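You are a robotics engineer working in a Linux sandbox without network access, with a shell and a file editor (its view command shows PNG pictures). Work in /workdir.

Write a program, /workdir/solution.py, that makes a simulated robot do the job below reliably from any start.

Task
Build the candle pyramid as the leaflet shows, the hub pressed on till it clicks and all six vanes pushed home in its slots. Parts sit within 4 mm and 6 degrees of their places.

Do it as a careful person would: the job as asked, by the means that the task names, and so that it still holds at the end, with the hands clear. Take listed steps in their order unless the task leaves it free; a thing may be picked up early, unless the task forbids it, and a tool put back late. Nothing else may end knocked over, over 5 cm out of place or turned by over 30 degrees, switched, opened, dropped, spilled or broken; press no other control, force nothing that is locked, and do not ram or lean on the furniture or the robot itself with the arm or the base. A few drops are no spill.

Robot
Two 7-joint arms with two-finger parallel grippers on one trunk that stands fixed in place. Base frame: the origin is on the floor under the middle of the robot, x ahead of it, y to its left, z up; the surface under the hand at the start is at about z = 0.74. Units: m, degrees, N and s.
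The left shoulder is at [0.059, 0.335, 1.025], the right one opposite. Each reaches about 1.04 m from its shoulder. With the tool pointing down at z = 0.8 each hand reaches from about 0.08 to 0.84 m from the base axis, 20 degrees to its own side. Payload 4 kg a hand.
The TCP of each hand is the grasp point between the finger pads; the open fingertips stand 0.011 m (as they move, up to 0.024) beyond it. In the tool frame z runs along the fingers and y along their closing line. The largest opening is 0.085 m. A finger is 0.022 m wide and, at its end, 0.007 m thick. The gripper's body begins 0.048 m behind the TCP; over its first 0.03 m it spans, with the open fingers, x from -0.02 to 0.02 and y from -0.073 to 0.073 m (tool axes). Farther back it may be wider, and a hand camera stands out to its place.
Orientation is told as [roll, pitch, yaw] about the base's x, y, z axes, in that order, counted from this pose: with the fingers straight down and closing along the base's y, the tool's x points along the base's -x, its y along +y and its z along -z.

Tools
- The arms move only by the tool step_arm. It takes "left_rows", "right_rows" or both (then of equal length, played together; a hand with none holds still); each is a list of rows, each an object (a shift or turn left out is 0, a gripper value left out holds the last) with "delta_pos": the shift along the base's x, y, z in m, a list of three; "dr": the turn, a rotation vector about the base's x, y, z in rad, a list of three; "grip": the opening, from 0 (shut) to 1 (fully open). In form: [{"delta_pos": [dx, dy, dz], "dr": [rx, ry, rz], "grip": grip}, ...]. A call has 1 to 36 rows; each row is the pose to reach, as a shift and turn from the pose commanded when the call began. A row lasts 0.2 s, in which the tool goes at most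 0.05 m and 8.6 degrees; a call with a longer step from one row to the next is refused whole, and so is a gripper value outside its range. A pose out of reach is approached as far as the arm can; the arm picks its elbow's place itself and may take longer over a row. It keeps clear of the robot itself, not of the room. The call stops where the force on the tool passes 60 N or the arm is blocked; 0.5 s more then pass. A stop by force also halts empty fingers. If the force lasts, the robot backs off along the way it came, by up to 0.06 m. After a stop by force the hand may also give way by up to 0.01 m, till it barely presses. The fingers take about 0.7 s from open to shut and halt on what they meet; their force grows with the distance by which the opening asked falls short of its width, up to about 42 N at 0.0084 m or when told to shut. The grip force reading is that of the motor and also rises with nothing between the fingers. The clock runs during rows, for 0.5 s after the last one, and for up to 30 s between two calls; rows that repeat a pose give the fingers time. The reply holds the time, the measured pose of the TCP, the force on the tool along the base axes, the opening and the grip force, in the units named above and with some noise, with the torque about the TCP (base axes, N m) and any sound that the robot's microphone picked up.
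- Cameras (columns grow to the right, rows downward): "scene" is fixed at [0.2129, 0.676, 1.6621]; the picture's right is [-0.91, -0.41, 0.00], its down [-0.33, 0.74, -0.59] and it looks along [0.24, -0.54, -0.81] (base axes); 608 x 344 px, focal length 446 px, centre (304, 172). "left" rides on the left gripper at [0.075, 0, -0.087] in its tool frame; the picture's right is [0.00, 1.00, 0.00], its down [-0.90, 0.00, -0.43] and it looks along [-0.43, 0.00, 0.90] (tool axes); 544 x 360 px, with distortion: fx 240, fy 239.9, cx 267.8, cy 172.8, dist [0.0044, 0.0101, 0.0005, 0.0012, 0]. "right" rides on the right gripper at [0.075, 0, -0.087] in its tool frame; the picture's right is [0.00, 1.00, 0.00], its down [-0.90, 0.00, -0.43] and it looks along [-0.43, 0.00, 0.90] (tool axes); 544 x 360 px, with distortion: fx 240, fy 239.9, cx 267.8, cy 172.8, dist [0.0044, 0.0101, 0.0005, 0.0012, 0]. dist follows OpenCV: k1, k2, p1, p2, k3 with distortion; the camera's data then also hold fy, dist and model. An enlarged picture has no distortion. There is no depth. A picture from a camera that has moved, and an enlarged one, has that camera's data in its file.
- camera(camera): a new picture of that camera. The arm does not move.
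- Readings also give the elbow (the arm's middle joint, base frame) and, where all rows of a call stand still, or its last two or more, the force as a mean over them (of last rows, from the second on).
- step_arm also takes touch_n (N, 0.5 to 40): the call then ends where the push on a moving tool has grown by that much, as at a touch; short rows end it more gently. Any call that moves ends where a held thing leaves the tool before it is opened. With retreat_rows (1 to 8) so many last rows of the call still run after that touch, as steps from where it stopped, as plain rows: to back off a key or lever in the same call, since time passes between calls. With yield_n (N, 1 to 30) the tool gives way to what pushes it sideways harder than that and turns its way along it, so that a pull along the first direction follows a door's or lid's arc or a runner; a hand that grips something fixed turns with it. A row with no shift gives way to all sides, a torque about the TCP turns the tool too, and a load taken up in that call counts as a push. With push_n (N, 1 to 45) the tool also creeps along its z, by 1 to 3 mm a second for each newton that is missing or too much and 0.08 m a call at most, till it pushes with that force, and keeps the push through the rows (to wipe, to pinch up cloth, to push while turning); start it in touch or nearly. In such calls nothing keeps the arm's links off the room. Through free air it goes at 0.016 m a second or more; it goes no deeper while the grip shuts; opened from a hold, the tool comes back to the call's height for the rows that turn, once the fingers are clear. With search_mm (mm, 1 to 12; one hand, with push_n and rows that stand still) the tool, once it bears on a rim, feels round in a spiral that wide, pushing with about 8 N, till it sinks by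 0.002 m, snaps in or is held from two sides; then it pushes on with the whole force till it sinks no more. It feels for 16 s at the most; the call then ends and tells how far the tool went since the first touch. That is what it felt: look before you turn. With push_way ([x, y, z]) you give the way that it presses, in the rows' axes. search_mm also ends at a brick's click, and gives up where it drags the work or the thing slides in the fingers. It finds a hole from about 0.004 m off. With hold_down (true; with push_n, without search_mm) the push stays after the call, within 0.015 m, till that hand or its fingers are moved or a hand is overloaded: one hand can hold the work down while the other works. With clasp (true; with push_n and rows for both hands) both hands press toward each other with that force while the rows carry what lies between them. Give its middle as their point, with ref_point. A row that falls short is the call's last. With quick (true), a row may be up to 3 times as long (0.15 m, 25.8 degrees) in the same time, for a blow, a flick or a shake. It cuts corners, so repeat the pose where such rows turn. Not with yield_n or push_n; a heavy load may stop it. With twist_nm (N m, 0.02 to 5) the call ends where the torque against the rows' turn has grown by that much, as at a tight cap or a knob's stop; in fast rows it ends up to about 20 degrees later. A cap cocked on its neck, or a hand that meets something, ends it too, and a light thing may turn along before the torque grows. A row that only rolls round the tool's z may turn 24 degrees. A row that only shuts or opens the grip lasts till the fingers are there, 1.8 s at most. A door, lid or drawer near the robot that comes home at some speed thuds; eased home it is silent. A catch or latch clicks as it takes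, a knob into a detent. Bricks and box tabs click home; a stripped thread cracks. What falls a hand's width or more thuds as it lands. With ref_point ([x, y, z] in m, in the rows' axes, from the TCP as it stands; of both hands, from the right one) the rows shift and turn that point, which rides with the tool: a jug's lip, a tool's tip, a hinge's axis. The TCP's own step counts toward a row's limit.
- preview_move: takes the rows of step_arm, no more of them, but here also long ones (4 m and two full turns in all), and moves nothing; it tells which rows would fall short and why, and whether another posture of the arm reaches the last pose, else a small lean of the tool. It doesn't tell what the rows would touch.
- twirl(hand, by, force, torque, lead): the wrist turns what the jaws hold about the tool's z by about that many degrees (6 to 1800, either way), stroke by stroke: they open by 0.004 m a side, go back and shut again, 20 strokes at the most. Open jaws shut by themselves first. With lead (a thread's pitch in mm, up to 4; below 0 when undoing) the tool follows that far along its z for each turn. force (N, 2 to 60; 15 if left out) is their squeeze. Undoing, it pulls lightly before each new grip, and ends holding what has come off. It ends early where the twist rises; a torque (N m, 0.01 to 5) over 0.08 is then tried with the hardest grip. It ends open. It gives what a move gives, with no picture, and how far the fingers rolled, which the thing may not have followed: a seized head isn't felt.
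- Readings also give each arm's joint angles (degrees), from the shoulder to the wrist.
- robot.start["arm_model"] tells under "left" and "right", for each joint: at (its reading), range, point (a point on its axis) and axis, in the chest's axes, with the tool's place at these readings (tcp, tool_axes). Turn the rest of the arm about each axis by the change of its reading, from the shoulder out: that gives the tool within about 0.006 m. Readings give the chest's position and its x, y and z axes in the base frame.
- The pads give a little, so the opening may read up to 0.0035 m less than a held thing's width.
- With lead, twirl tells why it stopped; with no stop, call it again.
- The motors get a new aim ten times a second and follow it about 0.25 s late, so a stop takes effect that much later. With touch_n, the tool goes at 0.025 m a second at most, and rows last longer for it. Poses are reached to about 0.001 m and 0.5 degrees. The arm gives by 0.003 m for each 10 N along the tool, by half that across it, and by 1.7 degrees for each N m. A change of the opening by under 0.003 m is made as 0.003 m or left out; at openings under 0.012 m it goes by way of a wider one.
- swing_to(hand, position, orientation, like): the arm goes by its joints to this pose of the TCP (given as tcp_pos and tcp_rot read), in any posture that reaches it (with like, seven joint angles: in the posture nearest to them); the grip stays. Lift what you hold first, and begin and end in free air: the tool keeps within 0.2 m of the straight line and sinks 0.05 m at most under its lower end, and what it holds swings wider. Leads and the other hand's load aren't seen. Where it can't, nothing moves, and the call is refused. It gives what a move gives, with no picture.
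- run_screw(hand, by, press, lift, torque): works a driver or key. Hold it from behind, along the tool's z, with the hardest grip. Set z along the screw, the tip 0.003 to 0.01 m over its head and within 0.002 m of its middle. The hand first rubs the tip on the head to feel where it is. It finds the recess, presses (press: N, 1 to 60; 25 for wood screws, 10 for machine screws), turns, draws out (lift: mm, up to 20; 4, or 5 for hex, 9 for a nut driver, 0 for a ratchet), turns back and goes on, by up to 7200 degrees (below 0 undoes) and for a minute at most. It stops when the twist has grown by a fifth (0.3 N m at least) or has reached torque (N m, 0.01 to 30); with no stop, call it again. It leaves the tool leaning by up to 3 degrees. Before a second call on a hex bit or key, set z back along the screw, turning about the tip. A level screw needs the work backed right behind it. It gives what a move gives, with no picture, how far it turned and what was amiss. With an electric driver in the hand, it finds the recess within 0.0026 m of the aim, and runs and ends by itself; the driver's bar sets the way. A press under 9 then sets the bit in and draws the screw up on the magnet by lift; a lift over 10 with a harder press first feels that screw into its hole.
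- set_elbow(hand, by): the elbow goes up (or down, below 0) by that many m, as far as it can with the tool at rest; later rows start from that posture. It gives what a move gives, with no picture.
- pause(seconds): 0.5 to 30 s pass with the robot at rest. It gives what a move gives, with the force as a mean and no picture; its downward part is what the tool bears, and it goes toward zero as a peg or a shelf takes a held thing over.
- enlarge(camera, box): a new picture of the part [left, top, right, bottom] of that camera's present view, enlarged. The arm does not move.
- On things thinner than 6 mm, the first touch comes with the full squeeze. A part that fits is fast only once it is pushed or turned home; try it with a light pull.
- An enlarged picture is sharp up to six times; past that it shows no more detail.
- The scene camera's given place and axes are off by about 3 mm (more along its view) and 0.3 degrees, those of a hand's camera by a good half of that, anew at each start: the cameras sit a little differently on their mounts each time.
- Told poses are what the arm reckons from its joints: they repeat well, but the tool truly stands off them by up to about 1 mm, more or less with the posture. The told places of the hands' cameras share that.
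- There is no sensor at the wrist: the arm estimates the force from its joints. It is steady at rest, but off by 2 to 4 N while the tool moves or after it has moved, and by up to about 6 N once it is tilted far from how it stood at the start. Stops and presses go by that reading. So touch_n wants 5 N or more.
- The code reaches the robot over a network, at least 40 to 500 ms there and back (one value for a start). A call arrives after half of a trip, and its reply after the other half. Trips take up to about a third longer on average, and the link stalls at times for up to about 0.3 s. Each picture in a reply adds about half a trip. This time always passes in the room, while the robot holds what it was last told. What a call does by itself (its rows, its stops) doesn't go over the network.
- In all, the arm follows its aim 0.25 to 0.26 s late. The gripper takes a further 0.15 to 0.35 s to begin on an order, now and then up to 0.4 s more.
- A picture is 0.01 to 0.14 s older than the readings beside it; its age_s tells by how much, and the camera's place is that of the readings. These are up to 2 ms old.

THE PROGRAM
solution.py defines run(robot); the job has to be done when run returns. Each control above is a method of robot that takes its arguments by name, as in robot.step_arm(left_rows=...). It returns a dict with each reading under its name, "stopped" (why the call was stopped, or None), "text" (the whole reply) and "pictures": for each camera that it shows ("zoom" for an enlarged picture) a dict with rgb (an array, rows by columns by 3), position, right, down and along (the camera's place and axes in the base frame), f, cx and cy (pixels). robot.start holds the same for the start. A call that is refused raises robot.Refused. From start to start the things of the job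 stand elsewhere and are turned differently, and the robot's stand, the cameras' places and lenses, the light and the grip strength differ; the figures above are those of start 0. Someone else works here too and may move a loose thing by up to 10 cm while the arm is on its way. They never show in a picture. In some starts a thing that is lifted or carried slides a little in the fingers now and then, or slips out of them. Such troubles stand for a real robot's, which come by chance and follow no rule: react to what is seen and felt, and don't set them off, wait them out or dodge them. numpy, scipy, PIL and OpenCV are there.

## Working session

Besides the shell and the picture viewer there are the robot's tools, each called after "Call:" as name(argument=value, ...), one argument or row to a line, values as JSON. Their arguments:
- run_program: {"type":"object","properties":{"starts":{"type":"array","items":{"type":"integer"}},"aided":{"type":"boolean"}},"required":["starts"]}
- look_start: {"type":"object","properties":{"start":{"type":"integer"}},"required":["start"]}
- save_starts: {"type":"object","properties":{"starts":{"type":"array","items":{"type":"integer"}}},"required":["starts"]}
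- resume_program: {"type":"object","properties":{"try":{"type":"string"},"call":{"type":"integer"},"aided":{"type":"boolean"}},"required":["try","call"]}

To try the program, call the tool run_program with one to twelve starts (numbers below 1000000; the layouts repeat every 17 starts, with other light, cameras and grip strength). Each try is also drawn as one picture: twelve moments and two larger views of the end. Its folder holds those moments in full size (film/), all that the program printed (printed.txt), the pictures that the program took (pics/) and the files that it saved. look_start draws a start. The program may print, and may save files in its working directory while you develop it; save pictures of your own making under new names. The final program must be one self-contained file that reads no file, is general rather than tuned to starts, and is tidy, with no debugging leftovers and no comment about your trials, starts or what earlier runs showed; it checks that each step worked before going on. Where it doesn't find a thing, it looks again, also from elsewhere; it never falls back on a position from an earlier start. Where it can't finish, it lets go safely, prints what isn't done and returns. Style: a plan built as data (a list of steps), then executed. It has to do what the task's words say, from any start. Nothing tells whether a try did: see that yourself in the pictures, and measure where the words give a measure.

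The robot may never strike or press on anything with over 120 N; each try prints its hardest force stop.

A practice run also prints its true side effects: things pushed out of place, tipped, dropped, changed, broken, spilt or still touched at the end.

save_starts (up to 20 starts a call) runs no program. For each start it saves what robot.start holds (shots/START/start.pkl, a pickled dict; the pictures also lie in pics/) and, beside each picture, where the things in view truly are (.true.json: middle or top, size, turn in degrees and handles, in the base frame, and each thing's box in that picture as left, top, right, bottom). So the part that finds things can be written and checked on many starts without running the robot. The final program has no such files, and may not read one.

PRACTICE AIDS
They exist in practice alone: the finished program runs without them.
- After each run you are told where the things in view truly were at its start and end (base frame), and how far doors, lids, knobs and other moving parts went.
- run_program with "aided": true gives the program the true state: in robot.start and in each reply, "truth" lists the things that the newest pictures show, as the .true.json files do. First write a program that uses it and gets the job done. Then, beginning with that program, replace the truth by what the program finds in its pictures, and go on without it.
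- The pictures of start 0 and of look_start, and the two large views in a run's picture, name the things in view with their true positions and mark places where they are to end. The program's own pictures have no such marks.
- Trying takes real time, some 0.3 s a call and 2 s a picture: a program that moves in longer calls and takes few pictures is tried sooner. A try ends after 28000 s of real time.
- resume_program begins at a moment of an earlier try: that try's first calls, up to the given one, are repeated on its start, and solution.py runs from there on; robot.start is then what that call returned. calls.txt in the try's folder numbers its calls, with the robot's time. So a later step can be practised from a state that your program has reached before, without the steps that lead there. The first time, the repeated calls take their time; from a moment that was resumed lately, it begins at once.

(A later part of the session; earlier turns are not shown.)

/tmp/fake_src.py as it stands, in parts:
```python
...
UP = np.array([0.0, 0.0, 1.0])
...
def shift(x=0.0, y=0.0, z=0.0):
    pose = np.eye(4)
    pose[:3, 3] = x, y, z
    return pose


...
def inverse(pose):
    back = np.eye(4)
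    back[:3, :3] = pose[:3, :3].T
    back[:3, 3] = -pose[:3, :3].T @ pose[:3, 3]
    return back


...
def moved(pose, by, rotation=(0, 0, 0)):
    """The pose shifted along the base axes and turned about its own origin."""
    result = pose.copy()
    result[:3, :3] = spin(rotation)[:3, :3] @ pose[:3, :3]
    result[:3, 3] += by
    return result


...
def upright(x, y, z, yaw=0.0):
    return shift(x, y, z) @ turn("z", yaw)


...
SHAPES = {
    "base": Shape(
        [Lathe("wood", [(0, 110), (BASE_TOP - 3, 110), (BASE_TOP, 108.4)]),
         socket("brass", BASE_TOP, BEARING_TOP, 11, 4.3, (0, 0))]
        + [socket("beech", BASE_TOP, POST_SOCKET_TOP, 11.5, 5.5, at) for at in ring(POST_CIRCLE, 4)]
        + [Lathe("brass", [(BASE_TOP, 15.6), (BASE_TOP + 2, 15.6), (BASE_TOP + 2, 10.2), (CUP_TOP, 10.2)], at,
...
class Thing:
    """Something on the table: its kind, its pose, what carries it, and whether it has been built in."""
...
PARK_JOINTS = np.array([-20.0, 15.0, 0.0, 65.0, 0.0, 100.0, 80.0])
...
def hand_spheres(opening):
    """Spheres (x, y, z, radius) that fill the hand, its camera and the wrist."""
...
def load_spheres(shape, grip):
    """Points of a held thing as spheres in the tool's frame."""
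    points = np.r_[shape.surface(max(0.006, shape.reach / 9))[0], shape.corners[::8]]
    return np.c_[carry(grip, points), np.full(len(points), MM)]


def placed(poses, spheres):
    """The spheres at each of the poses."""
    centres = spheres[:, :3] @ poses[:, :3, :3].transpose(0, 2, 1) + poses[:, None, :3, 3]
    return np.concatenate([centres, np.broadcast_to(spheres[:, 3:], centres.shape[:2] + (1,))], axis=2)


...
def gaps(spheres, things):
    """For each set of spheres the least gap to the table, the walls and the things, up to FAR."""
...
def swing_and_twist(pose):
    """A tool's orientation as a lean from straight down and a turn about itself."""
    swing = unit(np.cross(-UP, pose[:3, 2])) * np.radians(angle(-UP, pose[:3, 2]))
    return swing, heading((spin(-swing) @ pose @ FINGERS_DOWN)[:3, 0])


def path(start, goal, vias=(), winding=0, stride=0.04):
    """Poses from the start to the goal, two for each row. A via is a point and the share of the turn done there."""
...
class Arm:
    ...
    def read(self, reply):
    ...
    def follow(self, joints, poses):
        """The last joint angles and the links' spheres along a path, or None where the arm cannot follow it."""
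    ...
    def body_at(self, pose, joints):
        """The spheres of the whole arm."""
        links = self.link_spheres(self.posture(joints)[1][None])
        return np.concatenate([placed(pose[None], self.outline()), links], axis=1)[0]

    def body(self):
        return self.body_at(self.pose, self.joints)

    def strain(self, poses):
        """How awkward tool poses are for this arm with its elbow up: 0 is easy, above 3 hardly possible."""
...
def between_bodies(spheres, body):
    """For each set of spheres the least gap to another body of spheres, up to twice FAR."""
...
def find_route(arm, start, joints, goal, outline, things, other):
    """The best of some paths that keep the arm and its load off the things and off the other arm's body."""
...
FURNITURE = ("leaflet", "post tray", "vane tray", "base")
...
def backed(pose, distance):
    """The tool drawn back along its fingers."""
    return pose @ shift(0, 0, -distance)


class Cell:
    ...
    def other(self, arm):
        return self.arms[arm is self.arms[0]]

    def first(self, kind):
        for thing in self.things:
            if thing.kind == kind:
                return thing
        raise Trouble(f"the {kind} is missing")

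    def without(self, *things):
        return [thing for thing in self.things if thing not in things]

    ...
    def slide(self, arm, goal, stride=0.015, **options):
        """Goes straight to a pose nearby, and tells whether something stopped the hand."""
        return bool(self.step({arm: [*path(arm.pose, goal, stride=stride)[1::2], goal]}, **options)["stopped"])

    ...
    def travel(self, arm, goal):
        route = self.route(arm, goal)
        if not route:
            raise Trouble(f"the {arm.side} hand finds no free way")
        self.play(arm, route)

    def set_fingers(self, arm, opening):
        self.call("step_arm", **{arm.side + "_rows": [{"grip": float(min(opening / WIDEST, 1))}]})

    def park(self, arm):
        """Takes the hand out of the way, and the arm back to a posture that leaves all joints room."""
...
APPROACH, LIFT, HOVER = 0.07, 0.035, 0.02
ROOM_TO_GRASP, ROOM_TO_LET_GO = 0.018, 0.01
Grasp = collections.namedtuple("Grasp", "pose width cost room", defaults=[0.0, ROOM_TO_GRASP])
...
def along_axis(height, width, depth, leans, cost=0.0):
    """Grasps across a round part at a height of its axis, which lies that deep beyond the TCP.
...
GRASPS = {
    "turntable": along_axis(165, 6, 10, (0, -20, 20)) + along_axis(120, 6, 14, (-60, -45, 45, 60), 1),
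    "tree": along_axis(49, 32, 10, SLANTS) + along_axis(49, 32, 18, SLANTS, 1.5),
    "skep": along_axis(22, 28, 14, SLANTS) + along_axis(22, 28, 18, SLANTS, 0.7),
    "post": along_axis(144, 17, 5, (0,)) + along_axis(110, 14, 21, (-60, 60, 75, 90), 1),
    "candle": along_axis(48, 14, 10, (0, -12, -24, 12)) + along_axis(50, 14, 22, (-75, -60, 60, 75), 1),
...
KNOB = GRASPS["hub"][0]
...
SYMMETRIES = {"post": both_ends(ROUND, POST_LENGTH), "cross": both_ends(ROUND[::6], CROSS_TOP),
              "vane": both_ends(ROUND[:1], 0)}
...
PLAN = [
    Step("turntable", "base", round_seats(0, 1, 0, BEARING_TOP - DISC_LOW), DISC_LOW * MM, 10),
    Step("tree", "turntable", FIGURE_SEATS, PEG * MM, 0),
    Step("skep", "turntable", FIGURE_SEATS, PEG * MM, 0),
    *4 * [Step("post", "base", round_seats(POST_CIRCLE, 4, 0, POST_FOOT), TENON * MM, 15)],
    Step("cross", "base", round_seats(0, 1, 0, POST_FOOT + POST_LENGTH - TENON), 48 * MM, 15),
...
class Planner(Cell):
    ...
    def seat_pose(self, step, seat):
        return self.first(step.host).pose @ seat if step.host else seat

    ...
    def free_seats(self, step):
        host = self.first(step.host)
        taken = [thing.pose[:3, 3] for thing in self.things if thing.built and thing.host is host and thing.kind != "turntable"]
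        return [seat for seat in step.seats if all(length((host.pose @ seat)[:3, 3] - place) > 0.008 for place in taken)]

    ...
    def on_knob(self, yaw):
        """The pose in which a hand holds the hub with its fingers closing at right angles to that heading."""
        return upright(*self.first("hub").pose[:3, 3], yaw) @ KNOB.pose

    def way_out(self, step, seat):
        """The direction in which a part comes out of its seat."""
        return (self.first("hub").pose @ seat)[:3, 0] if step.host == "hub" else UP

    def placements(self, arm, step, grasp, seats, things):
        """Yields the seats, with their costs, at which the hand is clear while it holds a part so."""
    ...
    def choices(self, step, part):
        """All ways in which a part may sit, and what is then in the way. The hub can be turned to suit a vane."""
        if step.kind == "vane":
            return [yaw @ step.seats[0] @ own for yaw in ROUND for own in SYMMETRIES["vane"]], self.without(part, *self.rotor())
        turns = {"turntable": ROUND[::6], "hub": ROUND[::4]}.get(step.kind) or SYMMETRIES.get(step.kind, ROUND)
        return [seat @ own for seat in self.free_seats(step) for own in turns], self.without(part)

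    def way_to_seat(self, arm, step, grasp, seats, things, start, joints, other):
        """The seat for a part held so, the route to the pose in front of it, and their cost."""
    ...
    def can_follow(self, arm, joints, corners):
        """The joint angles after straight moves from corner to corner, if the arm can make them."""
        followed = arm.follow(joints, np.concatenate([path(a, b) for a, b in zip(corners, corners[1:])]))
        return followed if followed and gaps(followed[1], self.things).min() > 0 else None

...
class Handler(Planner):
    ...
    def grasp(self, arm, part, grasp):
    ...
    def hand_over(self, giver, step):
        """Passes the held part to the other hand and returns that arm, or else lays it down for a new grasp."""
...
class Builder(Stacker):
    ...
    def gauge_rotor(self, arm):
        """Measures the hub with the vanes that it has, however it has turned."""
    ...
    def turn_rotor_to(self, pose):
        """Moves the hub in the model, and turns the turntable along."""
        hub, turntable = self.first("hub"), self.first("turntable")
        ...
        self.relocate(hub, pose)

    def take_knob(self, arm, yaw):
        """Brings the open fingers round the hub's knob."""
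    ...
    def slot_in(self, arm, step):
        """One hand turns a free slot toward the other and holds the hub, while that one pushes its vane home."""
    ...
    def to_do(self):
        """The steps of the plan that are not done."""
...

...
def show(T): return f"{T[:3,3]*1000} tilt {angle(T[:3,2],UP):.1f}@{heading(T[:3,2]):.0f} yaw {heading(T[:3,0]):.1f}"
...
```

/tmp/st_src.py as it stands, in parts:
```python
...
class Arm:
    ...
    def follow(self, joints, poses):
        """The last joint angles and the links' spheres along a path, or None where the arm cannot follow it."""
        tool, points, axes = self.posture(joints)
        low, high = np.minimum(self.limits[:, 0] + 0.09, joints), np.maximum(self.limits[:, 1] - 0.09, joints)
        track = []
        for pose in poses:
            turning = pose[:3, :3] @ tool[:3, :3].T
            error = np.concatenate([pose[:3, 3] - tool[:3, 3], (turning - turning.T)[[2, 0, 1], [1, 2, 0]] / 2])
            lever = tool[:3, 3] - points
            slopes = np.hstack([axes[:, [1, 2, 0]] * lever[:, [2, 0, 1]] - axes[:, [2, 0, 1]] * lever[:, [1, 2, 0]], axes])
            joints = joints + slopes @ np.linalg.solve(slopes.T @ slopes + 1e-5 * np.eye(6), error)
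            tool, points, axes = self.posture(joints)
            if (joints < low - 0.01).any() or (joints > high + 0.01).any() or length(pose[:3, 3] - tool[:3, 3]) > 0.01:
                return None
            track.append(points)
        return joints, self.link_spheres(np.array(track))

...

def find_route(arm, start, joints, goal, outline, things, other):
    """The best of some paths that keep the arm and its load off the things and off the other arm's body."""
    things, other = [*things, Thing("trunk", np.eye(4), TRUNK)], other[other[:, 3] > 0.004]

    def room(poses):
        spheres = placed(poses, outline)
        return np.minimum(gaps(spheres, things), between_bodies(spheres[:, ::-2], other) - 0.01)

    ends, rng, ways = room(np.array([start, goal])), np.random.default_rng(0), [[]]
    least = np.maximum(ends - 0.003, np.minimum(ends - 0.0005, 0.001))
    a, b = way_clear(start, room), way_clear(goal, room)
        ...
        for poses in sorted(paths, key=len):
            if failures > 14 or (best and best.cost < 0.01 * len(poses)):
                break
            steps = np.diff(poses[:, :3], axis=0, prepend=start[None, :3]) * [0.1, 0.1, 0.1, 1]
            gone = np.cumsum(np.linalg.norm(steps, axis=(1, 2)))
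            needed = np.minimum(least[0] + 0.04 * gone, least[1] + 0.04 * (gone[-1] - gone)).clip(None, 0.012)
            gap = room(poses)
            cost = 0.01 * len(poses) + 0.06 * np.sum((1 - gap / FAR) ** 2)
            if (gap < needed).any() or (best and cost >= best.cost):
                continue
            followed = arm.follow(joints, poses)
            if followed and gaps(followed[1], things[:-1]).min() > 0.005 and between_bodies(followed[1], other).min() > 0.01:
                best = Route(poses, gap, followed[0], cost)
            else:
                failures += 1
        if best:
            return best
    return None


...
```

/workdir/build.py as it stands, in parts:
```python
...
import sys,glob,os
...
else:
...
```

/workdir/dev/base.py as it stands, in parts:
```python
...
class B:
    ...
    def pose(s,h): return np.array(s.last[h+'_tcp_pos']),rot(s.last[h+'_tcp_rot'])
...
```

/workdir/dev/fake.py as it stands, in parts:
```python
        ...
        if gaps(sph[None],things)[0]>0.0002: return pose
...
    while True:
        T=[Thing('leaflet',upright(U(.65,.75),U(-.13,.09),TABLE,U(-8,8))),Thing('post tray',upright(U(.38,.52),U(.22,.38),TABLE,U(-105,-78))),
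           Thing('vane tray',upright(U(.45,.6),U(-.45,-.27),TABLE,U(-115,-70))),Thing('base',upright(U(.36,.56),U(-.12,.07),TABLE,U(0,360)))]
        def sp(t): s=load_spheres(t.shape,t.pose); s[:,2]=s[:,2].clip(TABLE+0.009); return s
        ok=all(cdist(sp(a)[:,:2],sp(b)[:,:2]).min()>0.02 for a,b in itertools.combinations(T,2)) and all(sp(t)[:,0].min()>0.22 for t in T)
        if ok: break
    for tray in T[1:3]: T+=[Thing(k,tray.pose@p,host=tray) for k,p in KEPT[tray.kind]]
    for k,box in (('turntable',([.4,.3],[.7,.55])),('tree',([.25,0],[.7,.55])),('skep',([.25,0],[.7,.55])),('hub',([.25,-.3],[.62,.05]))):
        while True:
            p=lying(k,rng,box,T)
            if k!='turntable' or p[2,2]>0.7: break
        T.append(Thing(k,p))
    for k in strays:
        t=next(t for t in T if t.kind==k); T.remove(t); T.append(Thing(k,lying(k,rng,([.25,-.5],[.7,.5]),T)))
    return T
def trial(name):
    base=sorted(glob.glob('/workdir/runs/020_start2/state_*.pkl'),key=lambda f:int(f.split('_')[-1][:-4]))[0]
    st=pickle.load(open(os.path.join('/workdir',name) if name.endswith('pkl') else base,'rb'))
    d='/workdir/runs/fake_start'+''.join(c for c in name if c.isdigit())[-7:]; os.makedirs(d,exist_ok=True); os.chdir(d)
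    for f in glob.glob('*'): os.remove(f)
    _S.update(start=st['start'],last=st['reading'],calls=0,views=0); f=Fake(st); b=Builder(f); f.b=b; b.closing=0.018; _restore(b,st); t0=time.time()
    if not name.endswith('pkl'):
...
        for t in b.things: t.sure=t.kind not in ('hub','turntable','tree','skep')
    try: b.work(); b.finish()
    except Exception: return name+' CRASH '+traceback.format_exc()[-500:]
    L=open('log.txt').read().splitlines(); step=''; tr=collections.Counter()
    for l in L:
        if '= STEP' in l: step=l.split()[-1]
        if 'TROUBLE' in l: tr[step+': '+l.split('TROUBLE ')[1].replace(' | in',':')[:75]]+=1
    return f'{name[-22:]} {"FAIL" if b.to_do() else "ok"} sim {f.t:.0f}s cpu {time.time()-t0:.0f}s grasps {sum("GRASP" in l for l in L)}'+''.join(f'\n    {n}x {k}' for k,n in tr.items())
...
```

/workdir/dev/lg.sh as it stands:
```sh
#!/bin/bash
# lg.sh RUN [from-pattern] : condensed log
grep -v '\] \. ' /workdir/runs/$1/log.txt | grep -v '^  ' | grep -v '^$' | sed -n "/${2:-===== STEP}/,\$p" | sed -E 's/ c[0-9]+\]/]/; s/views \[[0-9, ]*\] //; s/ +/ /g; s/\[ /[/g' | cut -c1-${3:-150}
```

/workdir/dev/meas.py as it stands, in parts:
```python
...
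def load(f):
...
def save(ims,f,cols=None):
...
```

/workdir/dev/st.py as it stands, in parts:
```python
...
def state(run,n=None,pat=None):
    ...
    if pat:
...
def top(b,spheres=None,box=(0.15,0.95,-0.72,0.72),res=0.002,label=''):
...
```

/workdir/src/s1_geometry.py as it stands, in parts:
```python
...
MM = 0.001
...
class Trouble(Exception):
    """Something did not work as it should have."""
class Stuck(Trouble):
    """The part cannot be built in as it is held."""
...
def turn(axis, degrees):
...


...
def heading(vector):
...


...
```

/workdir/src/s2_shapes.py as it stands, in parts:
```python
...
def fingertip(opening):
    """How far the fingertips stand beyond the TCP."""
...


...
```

View /workdir/pics/m.png

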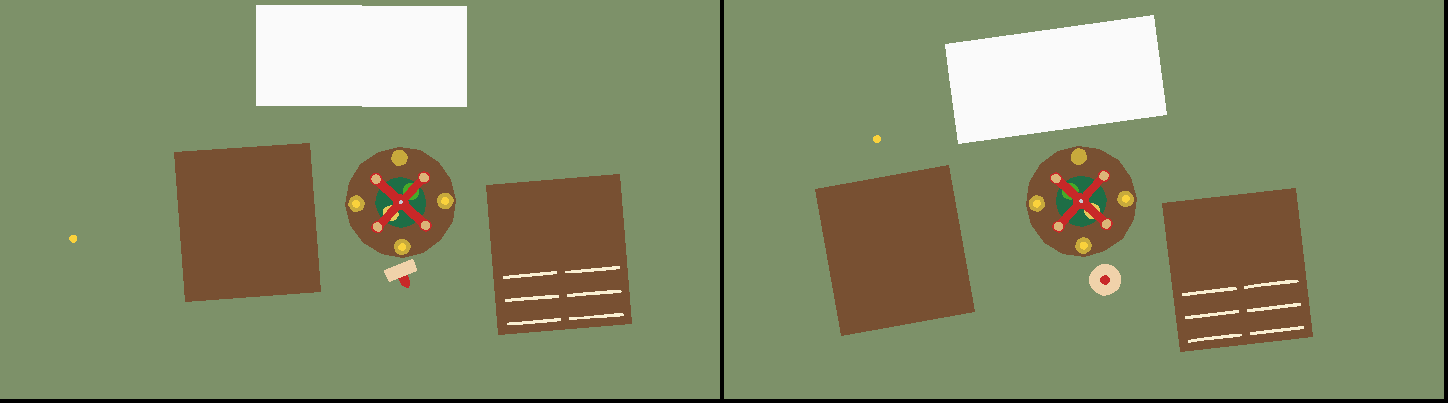

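```bash
cd /workdir/dev; cat > p4.py <<'EOF'
from st import *
def why_seat(b):
    step=b.to_do()[0]; part=[t for t in b.things if t.kind==step.kind and not t.built][0]
    for arm in b.arms:
        for gi,g in enumerate(GRASPS[step.kind]):
            seats,things=b.choices(step,part); out=[]
            outline=np.r_[hand_spheres(g.width),load_spheres(SHAPES[step.kind],inverse(g.pose))]
            for seat,cost in itertools.islice(b.placements(arm,step,g,seats,things),4):
                tool=b.seat_pose(step,seat)@g.pose; hover=moved(tool,b.way_out(step,seat)*(step.depth+HOVER))
                r=find_route(arm,arm.park,np.radians(PARK_JOINTS),hover,outline,things,b.other(arm).parked)
                f=r and arm.follow(r.joints,np.concatenate([path(hover,tool),path(tool,backed(tool,APPROACH))]))
                out.append('%.1f y%.0f %s'%(cost,swing_and_twist(tool)[1],'noroute' if not r else 'nofollow' if not f else 'links' if gaps(f[1],b.things).min()<=0 else 'OK'))
            print(arm.side,gi,out)
if __name__=='__main__': why_seat(state(sys.argv[1],pat=sys.argv[2]))
EOF
python3 p4.py fake_start3 TROUBLE
```

```text
left 0 ['2.9 y-178 noroute']
left 1 ['5.4 y-163 noroute', '7.1 y-178 noroute', '8.4 y167 noroute']
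left 2 ['7.4 y-148 noroute']
left 3 []
left 4 []
left 5 ['2.8 y-118 noroute']
left 6 ['2.8 y62 noroute']
left 7 []
right 0 ['1.1 y-178 OK']
right 1 ['0.8 y167 noroute', '1.0 y-178 noroute', '1.1 y-163 noroute']
right 2 ['2.1 y152 noroute', '6.2 y167 noroute', '8.5 y-178 noroute', '9.8 y-163 noroute']
right 3 []
right 4 []
right 5 ['3.9 y122 noroute']
right 6 ['3.6 y-58 noroute']
right 7 ['8.9 y-58 noroute']
```

```bash
sleep 570; cat /tmp/fake1.txt | cut -c1-110
```

```text
6 ok sim 859s cpu 53s grasps 20
    1x cross: the left hand finds no way out: park < fetch < carry_out < work < trial < w
Given up: no grasp of the skep is free.
7 ok sim 839s cpu 101s grasps 20
8 FAIL sim 270s cpu 19s grasps 2
    7x skep: no grasp of the skep is free: fetch < carry_out < work < trial < worker < r
9 ok sim 883s cpu 72s grasps 21
10 ok sim 817s cpu 24s grasps 19
11 ok sim 846s cpu 28s grasps 21
Given up: the left hand finds no free way.
12 FAIL sim 561s cpu 68s grasps 17
    7x vane: the left hand finds no free way: travel < take_knob < slot_in < carry_out <
13 ok sim 899s cpu 99s grasps 20
    1x candle: the candle has to be grasped anew: hand_over < fetch < carry_out < work < t
14 ok sim 804s cpu 36s grasps 20
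15 ok sim 890s cpu 76s grasps 20
16 ok sim 793s cpu 42s grasps 20
17 ok sim 898s cpu 31s grasps 20
    1x vane: there is no free way for the vane: go_to_seat < bring < slot_in < carry_out
    1x vane: the vane has to be grasped anew: hand_over < work < trial < worker < run < 
18 ok sim 800s cpu 38s grasps 20
19 ok sim 846s cpu 58s grasps 19
20 ok sim 838s cpu 32s grasps 19
21 ok sim 880s cpu 69s grasps 20
22 ok sim 912s cpu 47s grasps 22
    1x skep: (fake) hands -1 mm in grasp < _logged_grasp < _grasp2 < hand_over < fetch <
Given up: the left hand finds no way out.
23 ok sim 823s cpu 35s grasps 20
24 FAIL sim 241s cpu 20s grasps 7
    1x cross: the left hand finds no way out: park < fetch < carry_out < work < trial < w
    6x cross: the left hand finds no way out: park < recover < _logged_recover < work < t
    4x cross: (fake) cannot follow left in slide < park < recover < _logged_recover < wor
    3x cross: (fake) cannot follow left in slide < park < recover < _logged_recover < fin
    3x cross: the left hand finds no way out: park < recover < _logged_recover < finish <
25 ok sim 903s cpu 67s grasps 21
    1x vane: there is no free way for the vane: go_to_seat < bring < slot_in < carry_out
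    1x vane: the vane has to be grasped anew: hand_over < work < trial < worker < run < 
26 ok sim 814s cpu 27s grasps 19
```

```bash
cd /workdir/dev; cat > rt.py <<'EOF'
"""explain(arm,start,joints,goal,outline,things,other): why no route"""
from st import *
import inspect as _i, textwrap
_s=textwrap.dedent(_i.getsource(find_route)).replace('def find_route','def explain')
_s=_s.replace("            if (gap < needed).any() or","            if (gap < needed).any(): k=np.argmax(needed-gap); R['gap@%s'%('start' if k<len(gap)/3 else 'end' if k>2*len(gap)/3 else 'mid')]+=1\n            if (gap < needed).any() or")
_s=_s.replace("                failures += 1","                failures += 1; R[whynot(arm,joints,poses) if not followed else 'links' if gaps(followed[1], things[:-1]).min()<=0.005 else 'other']+=1")
_s=_s.replace("    things, other = [*things","    R=collections.Counter()\n    things, other = [*things").replace("    return None","    return dict(R),'ends',ends.round(4)").replace("            return best","            return 'OK',np.degrees(best.joints).round()")
exec(_s)
def whynot(arm,joints,poses):
    for k,p in enumerate(poses):
        f=arm.follow(joints,[p])
        if not f:
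            m=np.minimum(joints-arm.limits[:,0],arm.limits[:,1]-joints); return 'q%d@%s'%(m.argmin()+1 if m.min()<0.35 else 0,'start' if k<len(poses)/3 else 'end' if k>2*len(poses)/3 else 'mid')
        joints=f[0]
    return 'q?'
EOF
cat > /tmp/a.py <<'EOF'
import sys; sys.path.insert(0,'/workdir/dev')
from rt import *
for n in (6,24):
    b=state(f'fake_start{n}',pat='no way out'); arm=b.arms[0]; print(n,show(arm.pose),np.degrees(arm.joints).round())
    for goal in [arm.park, moved(arm.pose, arm.park[:3, 3] - arm.pose[:3, 3]), moved(arm.pose, UP * (1.12 - arm.pose[2, 3]))]:
        print('  ',explain(arm,arm.pose,arm.joints,goal,arm.outline(),b.things,b.other(arm).body()))
b=state('fake_start12',pat='no free way'); print([(a.side,bool(a.held)) for a in b.arms],b.first('hub').pose[:3,3]); arm=b.arms[0]; c=b.arms[1]; step=b.to_do()[0]
for yaw in range(0,360,30): print(yaw,round(arm.strain(b.on_knob(yaw)[None])[0],1),explain(arm,arm.park,np.radians(PARK_JOINTS),backed(b.on_knob(yaw),.06),arm.outline(),b.things,c.parked))
EOF
python3 /tmp/a.py; tail -8 /tmp/fake1.txt | cut -c1-110
```

```text
6 [ 554.   -99.6 1011. ] tilt 180.0@89 yaw -90.9 [ 37.  57. -23.  24.  20. 101.  45.]
   ('OK', array([-29.,  16., -14.,  65.,   4., 100.,  77.]))
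   ('OK', array([-34.,  16., -21.,  65.,   6., 100., 106.]))
   ({'q6@mid': 3, 'q6@start': 27}, 'ends', array([0.04, 0.04]))
24 [ 581.5  -21.1 1011. ] tilt 180.0@178 yaw -2.4 [-144.  -49. -166.   38.  -10.   94.  -25.]
   ({'q1@mid': 3, 'q3@start': 9, 'q6@start': 14, 'q7@mid': 1, 'q1@end': 2}, 'ends', array([0.04, 0.04]))
   ({'q1@end': 4, 'q3@start': 8, 'q6@start': 13, 'q1@mid': 4}, 'ends', array([0.04, 0.04]))
   ({'q6@mid': 4, 'q6@start': 22, 'q3@start': 4}, 'ends', array([0.04, 0.04]))
[('left', False), ('right', True)] [ 0.53 -0.12  0.95]
0 2.2 ('OK', array([ 42.,  59., -26.,   9.,  24., 112., 134.]))
30 2.2 ('OK', array([ 42.,  59., -22.,  10.,  20., 112., 104.]))
60 2.2 ('OK', array([ 42.,  59., -18.,  10.,  17., 112.,  75.]))
90 2.2 ('OK', array([ 42.,  58., -14.,  10.,  13., 112.,  45.]))
120 2.2 ('OK', array([ 43.,  58., -10.,  10.,   9., 112.,  15.]))
150 2.2 ('OK', array([ 43.,  58.,  -5.,  10.,   5., 112., -14.]))
180 2.2 ('OK', array([ 43.,  58.,  -1.,  10.,   1., 112., -44.]))
210 2.2 ('OK', array([ 44.,  58.,   3.,  10.,  -3., 112., -73.]))
240 2.2 ('OK', array([  44.,   58.,    7.,   10.,   -7.,  112., -103.]))
270 2.2 ({'q6@end': 5, 'q6@mid': 8, 'q7@end': 1, 'q7@mid': 3, 'q6@start': 12}, 'ends', array([0.04, 0.04]))
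300 3.8 ({'q6@end': 6, 'q7@end': 2, 'q6@mid': 6, 'q7@mid': 2, 'q6@start': 13}, 'ends', array([0.04, 0.04]))
330 4.0 ({'q6@end': 4, 'q6@mid': 8, 'q7@end': 3, 'q7@mid': 2, 'q6@start': 12}, 'ends', array([0.04, 0.04]))
25 ok sim 903s cpu 67s grasps 21
    1x vane: there is no free way for the vane: go_to_seat < bring < slot_in < carry_out
    1x vane: the vane has to be grasped anew: hand_over < work < trial < worker < run < 
26 ok sim 814s cpu 27s grasps 19
27 ok sim 898s cpu 123s grasps 20
    1x candle: the candle has to be grasped anew: hand_over < fetch < carry_out < work < t
    1x hub: the left hand finds no way out: park < look_round < true_up < carry_out < w
28 ok sim 817s cpu 40s grasps 19
```

```bash
cd /workdir/dev; ./lg.sh fake_start17 | grep -B1 "no free way" | cut -c1-140; ./lg.sh fake_start25 | grep -B1 "no free way" | cut -c1-140;  ./lg.sh fake_start22 | grep -B3 "hands" | cut -c1-140; ./lg.sh fake_start6 | grep -B3 "TROUB" | cut -c1-140; python3 p3.py fake_start8 "no grasp" | cut -c1-200; cat > /tmp/a.py <<'EOF'
import sys; sys.path.insert(0,'/workdir/dev')
from st import *
hold=upright(0,0,0,90)@KNOB.pose; H=placed(hold[None],hand_spheres(0.018))[0]
seat=PLAN[-1].seats[0]; print(show(seat))
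for g in GRASPS['vane']:
    for own in SYMMETRIES['vane']:
        print([round(between_bodies(placed((seat@shift(o)@own@g.pose)[None],hand_spheres(0.003)),H)[0]*1000) for o in (0,0.038)],'toolz %.2f'%(seat@own@g.pose)[2,2],end=' ')
    print()
b=state('fake_start8',pat='no grasp'); save([top(b)],'/workdir/pics/m.png',1)
EOF
python3 /tmp/a.py
```

```text
[289 593s] GRASP left vane [316.0718136 -211.3651398 747.5 ] tilt 90.0@162 yaw -107.6 lean 4 vs axis 90 cost 3.3 room 18
[306 622s] TROUBLE there is no free way for the vane | in go_to_seat < bring < slot_in < carry_out < work < trial < wo
[213 459s] GRASP left vane [324.60753085 -194.25779064 747.5 ] tilt 90.0@172 yaw -98.1 lean 4 vs axis 90 cost 3.4 room 18
[231 491s] TROUBLE there is no free way for the vane | in go_to_seat < bring < slot_in < carry_out < work < trial < wo
[43 93s] ===== STEP skep
[51 122s] GRASP left skep [541.74325741 315.52865031 757.74019692] tilt 98.0@150 yaw 32.8 lean 22 vs axis 120 cost 2.7 room 18
[58 136s] GRASP right skep [529.31949322 296.26700309 998.94093984] tilt 97.2@-91 yaw 164.1 lean 84 vs axis 30 cost 2.7 room 18
[65 151s] TROUBLE (fake) hands -1 mm in grasp < _logged_grasp < _grasp2 < hand_over < fetch < carry_out < _log
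[114 242s] touch post [0.01 0.06 -6. ]
[117 246s] left at [0. 0. 0.] tilt 0.0@0 yaw 0.0
[117 246s] ===== STEP cross
[118 248s] TROUBLE the left hand finds no way out | in park < fetch < carry_out < work < trial < worker < run < _bo
skep ['[394.99 240.3  757.85] tilt 98.0@162 yaw -111.2']
left usable [21.7, np.float64(1.9), np.float64(1.4), np.float64(1.2), np.float64(2.2), 21.9, 22.2, np.float64(3.3), np.float64(4.3), np.float64(3.8), 22.4, np.float64(2.6), np.float64(2.1), np.float64
 clear 0 []
right usable [21.7, np.float64(1.8), np.float64(1.4), np.float64(1.1), np.float64(1.7), 21.9, 22.2, np.float64(4.0), np.float64(5.4), np.float64(3.9), 22.4, np.float64(2.5), np.float64(2.1), np.float6
 clear 0 []
[13.   0.  12.3] tilt 45.0@-90 yaw 0.0
[50, 80] toolz -0.54 [59, 80] toolz 0.54 
[54, 80] toolz -0.44 [61, 80] toolz 0.44 
[39, 69] toolz -0.62 [58, 80] toolz 0.62 
[31, 56] toolz -0.68 [64, 80] toolz 0.68 
[22, 46] toolz -0.70 [68, 80] toolz 0.70 
```

```bash
cd /workdir && grep -n "Stuck" src/*.py; sed -n '/^def fingertip/,/^$/p' src/s2_shapes.py src/s1_geometry.py; cat > dev/ed.py <<'EOF'
class Ed:
    def __init__(s,name): s.p=__import__('glob').glob(f'/workdir/src/{name}*.py')[0]; s.s=open(s.p).read()
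    def __enter__(s): return s
    def __call__(s,a,b):
        assert s.s.count(a)==1,(s.s.count(a),a); s.s=s.s.replace(a,b)
    def between(s,a,b,new):
        assert s.s.count(a)==1,(s.s.count(a),a); i=s.s.index(a); j=s.s.index(b,i); s.s=s.s[:i]+new+s.s[j:]
    def __exit__(s,e,*_):
        if not e: open(s.p,'w').write(s.s)
EOF
cd dev; python3 - <<'EOF'
from ed import Ed
with Ed('s5') as r:
    r('''    """Spheres (x, y, z, radius) that fill the hand, its camera and the wrist."""
    y, z = opening / 2 / MM, fingertip(opening) / MM''','''    """Spheres (x, y, z, radius) that fill the hand, its camera and the wrist. The fingers grow longer as they shut."""
    y, z = opening / 2 / MM, fingertip(max(opening - 0.014, 0)) / MM''')
    r('''np.radians(model["at"]), np.radians(model["range"])''','''np.radians(model["at"]), np.radians(np.clip(model["range"], -TRAVEL, TRAVEL))''')
    r('''FAR = 0.04
''','''# How far each joint may go in a route; beyond that the shoulder winds itself up.
TRAVEL = np.array([130, 130, 130, 180, 180, 180, 180])[:, None]
FAR = 0.04
''')
with Ed('s7') as r:
    r('''KNOB = GRASPS["hub"][0]
''','''# Holds on the knob of the hub once it is on. Leaning, a hand reaches farther.
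KNOB = 18 * MM
HOLDS = [hold for lean in (0, -12, 12, -24) for hold in along_axis(34.5 + abs(lean) / 5, KNOB / MM, 14, (lean,), abs(lean) / 30)]
''')
    r('''        free = spots[cdist(spots[:, :2], others[:, :2]).min(axis=1) > part.shape.reach + 0.04][:25]
        poses = []
        for spot, _ in itertools.product(free, range(30)):''','''        free, poses = spots[cdist(spots[:, :2], others[:, :2]).min(axis=1) > part.shape.reach + 0.04], []
        for spot, _ in itertools.product(sorted(free, key=lambda spot: abs(spot[1]))[:25], range(30)):''')
    r.between('    def on_knob(self, yaw):','    def way_out','''    def on_knob(self, arm, yaws):
        """The cost and the pose of a hand's easiest hold on the hub at one of the yaws."""
        holds = np.array([upright(*self.first("hub").pose[:3, 3], yaw) @ hold.pose for yaw in yaws for hold in HOLDS])
        costs = np.tile([hold.cost for hold in HOLDS], len(yaws)) + arm.strain(backed(holds, APPROACH))
        return costs.min(), holds[costs.argmin()]

    def counter_hold(self, arm, step, seat):
        """The cost and the pose of the other hand's hold on the hub, with a finger behind the knob as this one pushes."""
        return self.on_knob(self.other(arm), [heading(self.way_out(step, seat)) + 90])

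    def partner(self, arm, step, seat):
        """The other arm's body as it will be when this one comes to a seat, if it can get there."""
        other = self.other(arm)
        if step.host != "hub":
            return other.parked
        hold = self.counter_hold(arm, step, seat)[1]
        near = backed(hold, APPROACH)
        route = find_route(other, other.park, np.radians(PARK_JOINTS), near, hand_spheres(2 * KNOB), self.things, arm.parked)
        followed = route and self.can_follow(other, route.joints, [near, hold])
        return other.body_at(hold, followed[0]) if followed else None

''')
    r('''            holds = [self.on_knob(heading(self.way_out(step, seat)) + 90) for seat in seats]
            costs = 0.5 * self.other(arm).strain(np.array(holds))
''','''            costs = 0.5 * np.array([self.counter_hold(arm, step, seat)[0] for seat in seats])
''')
    r('''        """All ways in which a part may sit, and what is then in the way. The hub can be turned to suit a vane."""''',
      '''        """All ways in which a part may sit, and what is then in the way.

        The hub can be turned to suit a vane. The base is filled from the far side.
        """''')
    r('''        return [seat @ own for seat in self.free_seats(step) for own in turns], self.without(part)
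''','''        seats = sorted(self.free_seats(step), key=lambda seat: -self.seat_pose(step, seat)[0, 3])
        return [seat @ own for seat in (seats[:1] if step.host == "base" else seats) for own in turns], self.without(part)
''')
    r.between('    def way_to_seat(','    def can_follow','''    def way_to_seat(self, arm, step, grasp, seats, things, start, joints, ahead=True):
        """The seat for a part held so, the route to the pose in front of it, and their cost.

        Planning ahead, the other arm is taken to be where it will be by then.
        """
        outline = np.r_[hand_spheres(grasp.width), load_spheres(SHAPES[step.kind], inverse(grasp.pose))]
        if ahead and step.host == "hub":
            start, joints = arm.park, np.radians(PARK_JOINTS)
        for seat, cost in itertools.islice(self.placements(arm, step, grasp, seats, things), 6):
            tool = self.seat_pose(step, seat) @ grasp.pose
            hover = moved(tool, self.way_out(step, seat) * (step.depth + HOVER))
            other = self.partner(arm, step, seat) if ahead else self.other(arm).body()
            route = other is not None and find_route(arm, start, joints, hover, outline, things, other)
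            if route and self.can_follow(arm, route.joints, [hover, tool, backed(tool, APPROACH)]):
                return seat, route, cost + route.cost
        return None

''')
    r("*self.choices(step, part), lifted, joints, self.other(arm).parked)","*self.choices(step, part), lifted, joints)")
    r('''        in_the_way = placed(held.pose[None], hand_spheres(held.width + ROOM_TO_LET_GO))[0]
''','''        in_the_way = placed(held.pose[None], np.r_[hand_spheres(held.width), hand_spheres(held.width + ROOM_TO_LET_GO)])[0]
''')
    r('''        grasps = [grasp for grasp in grasps if 0.004 < between_bodies(placed(np.array(
            [backed(grasp.pose, APPROACH * share) for share in (0, 0.5, 1)]), hand_spheres(grasp.width + ROOM_TO_GRASP)), in_the_way).min()]
''','''        grasps = [grasp for grasp in grasps if all(
            between_bodies(placed(backed(grasp.pose, back)[None], hand_spheres(grasp.width + room)), in_the_way)[0] > 0.004
            for back, room in ((0, 0), (0, grasp.room), (APPROACH / 2, grasp.room), (APPROACH, grasp.room)))]
''')
with Ed('s8') as r:
    r('''                return arm if planner == self.direct_plans else self.hand_over(arm, step)
''','''                return arm
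''')
    r('''Grasp(inverse(giver.grip), giver.width), giver.pose''','''self.grasp_of(giver), giver.pose''')
    r('''    def fetch(self, step):
''','''    @staticmethod
    def grasp_of(arm):
        return Grasp(inverse(arm.grip), arm.width)

    def onward(self, arm, step):
        """The way by which the arm can build in the part that it holds, if there is one."""
        return self.way_to_seat(arm, step, self.grasp_of(arm), *self.choices(step, arm.held), arm.pose, arm.joints)

    def fetch(self, step):
''')
    r('''        grasp = Grasp(inverse(arm.grip), arm.width)
        way = self.way_to_seat(arm, step, grasp, seats, things, arm.pose, arm.joints, self.other(arm).body())
        if not way:
            raise Stuck(''','''        way = self.way_to_seat(arm, step, self.grasp_of(arm), seats, things, arm.pose, arm.joints, ahead=False)
        if not way:
            raise Trouble(''')
    r.between('    def take_knob(self, arm, yaw):','    def sight_hub','''    def take_knob(self, arm, hold):
        """Brings the open fingers round the hub's knob."""
        hub = self.first("hub")
        offset = hold[:3, 3] - hub.pose[:3, 3]
        self.set_fingers(arm, KNOB + ROOM_TO_GRASP)
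        self.travel(arm, backed(hold, 0.06))
        self.gauge_rotor(arm)
        hold = moved(hold, hub.pose[:3, 3] + offset - hold[:3, 3])
        self.slide(arm, backed(hold, 0.03))
        if self.slide(arm, hold, touch_n=8) and (arm.pose - hold)[2, 3] > 0.003:
            raise Trouble("something is in the way of the fingers at the hub")

    def turn_rotor(self, arm, degrees):
        """Turns the hub by its knob, stroke by stroke, and leaves the open fingers as they stood."""
        hub, rest, strokes = self.first("hub"), arm.pose, int(np.ceil(abs(degrees) / 65)) * (abs(degrees) > 3)
        axis = shift(*hub.pose[:3, 3])

        def arc(first, last):
            yaws = np.linspace(first, last, int(abs(last - first) / 6.5) + 2)[1:]
            return [axis @ turn("z", yaw) @ inverse(axis) @ rest for yaw in yaws]

        yaw, stroke = 0, degrees / max(strokes, 1)
        first = -stroke if arm.follow(arm.joints, arc(0, -stroke)) else 0
        for _ in range(strokes):
            self.step({arm: arc(yaw, first)})
            self.set_fingers(arm, KNOB - 0.003)
            self.step({arm: arc(first, first + stroke)})
            self.turn_rotor_to(hub.pose @ turn("z", stroke))
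            self.set_fingers(arm, KNOB + ROOM_TO_LET_GO)
            yaw = first + stroke
        self.step({arm: arc(yaw, 0)})

''')
    r.between('    def slot_in(self, arm, step):','        turns = [(wrapped','''    def slot_in(self, arm, step):
        """One hand turns a free slot toward the other and holds the hub, while that one pushes its vane home."""
        hub, vane, holder, way = self.first("hub"), arm.held, self.other(arm), self.onward(arm, step)
        if not way:
            raise Trouble("there is no free way for the vane")
        if arm.sign * arm.pose[1, 3] < 0:
            self.park(arm)
        station = heading(self.way_out(step, way[0]))
        self.take_knob(holder, self.counter_hold(arm, step, way[0])[1])
''')
    r.between('        yaws = np.arange(0, 360, 30)\n        holds','        self.turn_rotor(arm, wrapped','''        holds = {arm: self.on_knob(arm, range(0, 360, 30)) for arm in self.arms}
        arm = min(holds, key=lambda arm: holds[arm][0])
        self.park(self.other(arm))
        self.take_knob(arm, holds[arm][1])
''')
    r('''        arm = self.holder() or self.fetch(step)
''','''        arm = self.holder() or self.fetch(step)
        if not self.onward(arm, step):
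            arm = self.hand_over(arm, step)
''')
    r('''                if isinstance(trouble, Stuck) and self.holder():
                    self.hand_over(self.holder(), self.to_do()[0])
''','')
EOF
grep -n "Stuck" -B3 -A3 ../src/s1*.py
```

```text
src/s1_geometry.py:30:class Stuck(Trouble):
src/s8_job.py:97:            raise Stuck(f"there is no free way for the {step.kind}")
src/s8_job.py:379:            raise Stuck("there is no free way for the vane")
src/s8_job.py:469:                if isinstance(trouble, Stuck) and self.holder():
def fingertip(opening):
    """How far the fingertips stand beyond the TCP."""
    return np.sqrt(0.0575 ** 2 - (opening / 2 - 0.0057) ** 2) - 0.033

27-    """Something did not work as it should have."""
28-
29-
30:class Stuck(Trouble):
31-    """The part cannot be built in as it is held."""
32-
33-
```

```bash
cd /workdir/dev; pkill -f fake.py; python3 - <<'EOF'
from ed import Ed
with Ed('s1') as r:
    r('''class Stuck(Trouble):
    """The part cannot be built in as it is held."""


''','')
s=open('fake.py').read()
s=s.replace("def layout(seed,strays):\n    rng=np.random.default_rng(seed); U=rng.uniform\n    while True:","def layout(seed,strays,real=False):\n    rng=np.random.default_rng(seed); U=rng.uniform\n    if real: T=[Thing(k,p) for kk in FURNITURE for k,p,h in pickle.load(open(f'/workdir/dev/lay/lay{seed%100}.pkl','rb')) if k==kk]\n    while not real:")
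s=s.replace("seed=int(name.lstrip('s')); b.things=layout(seed,[['post','candle','vane','cross'][seed%4]] if name[0]=='s' else [])","seed=int(name.lstrip('sL')); b.things=layout(seed,[['post','candle','vane','cross'][seed%4]] if name[0]=='s' else [],'L' in name)")
s=s.replace("''.join(c for c in name if c.isdigit())[-7:]","''.join(c for c in name if c.isalnum())[-7:]")
open('fake.py','w').write(s)
EOF
mkdir -p lay; cp /tmp/lay*.pkl lay/; timeout 575 python3 fake.py 3 12 17 22 24 25 L6 L3 L16 L4 L13 2>&1 | cut -c1-120
```

```text
3 ok sim 848s cpu 84s grasps 19
    1x post: the left hand finds no way out: park < fetch < carry_out < work < trial < w
    1x post: the left hand finds no way out: park < recover < _logged_recover < work < t
12 ok sim 845s cpu 39s grasps 20
17 ok sim 824s cpu 45s grasps 19
22 ok sim 904s cpu 52s grasps 22
    1x skep: the skep has to be grasped anew: hand_over < carry_out < work < trial < wor
24 ok sim 824s cpu 62s grasps 19
25 ok sim 821s cpu 51s grasps 20
L6 ok sim 859s cpu 70s grasps 19
L3 ok sim 865s cpu 41s grasps 20
L16 ok sim 833s cpu 43s grasps 20
L4 ok sim 809s cpu 44s grasps 19
L13 ok sim 898s cpu 62s grasps 22
    2x skep: the skep has to be grasped anew: hand_over < carry_out < work < trial < wor
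```

```bash
cd /workdir; python3 build.py; cd dev; (nice timeout 5000 python3 fake.py s40 s41 s42 s43 s44 s45 s46 s47 s48 s49 s50 s51 $(seq 52 70) > /tmp/fake2.txt 2>&1 &)
```

```text
2271 lines
```

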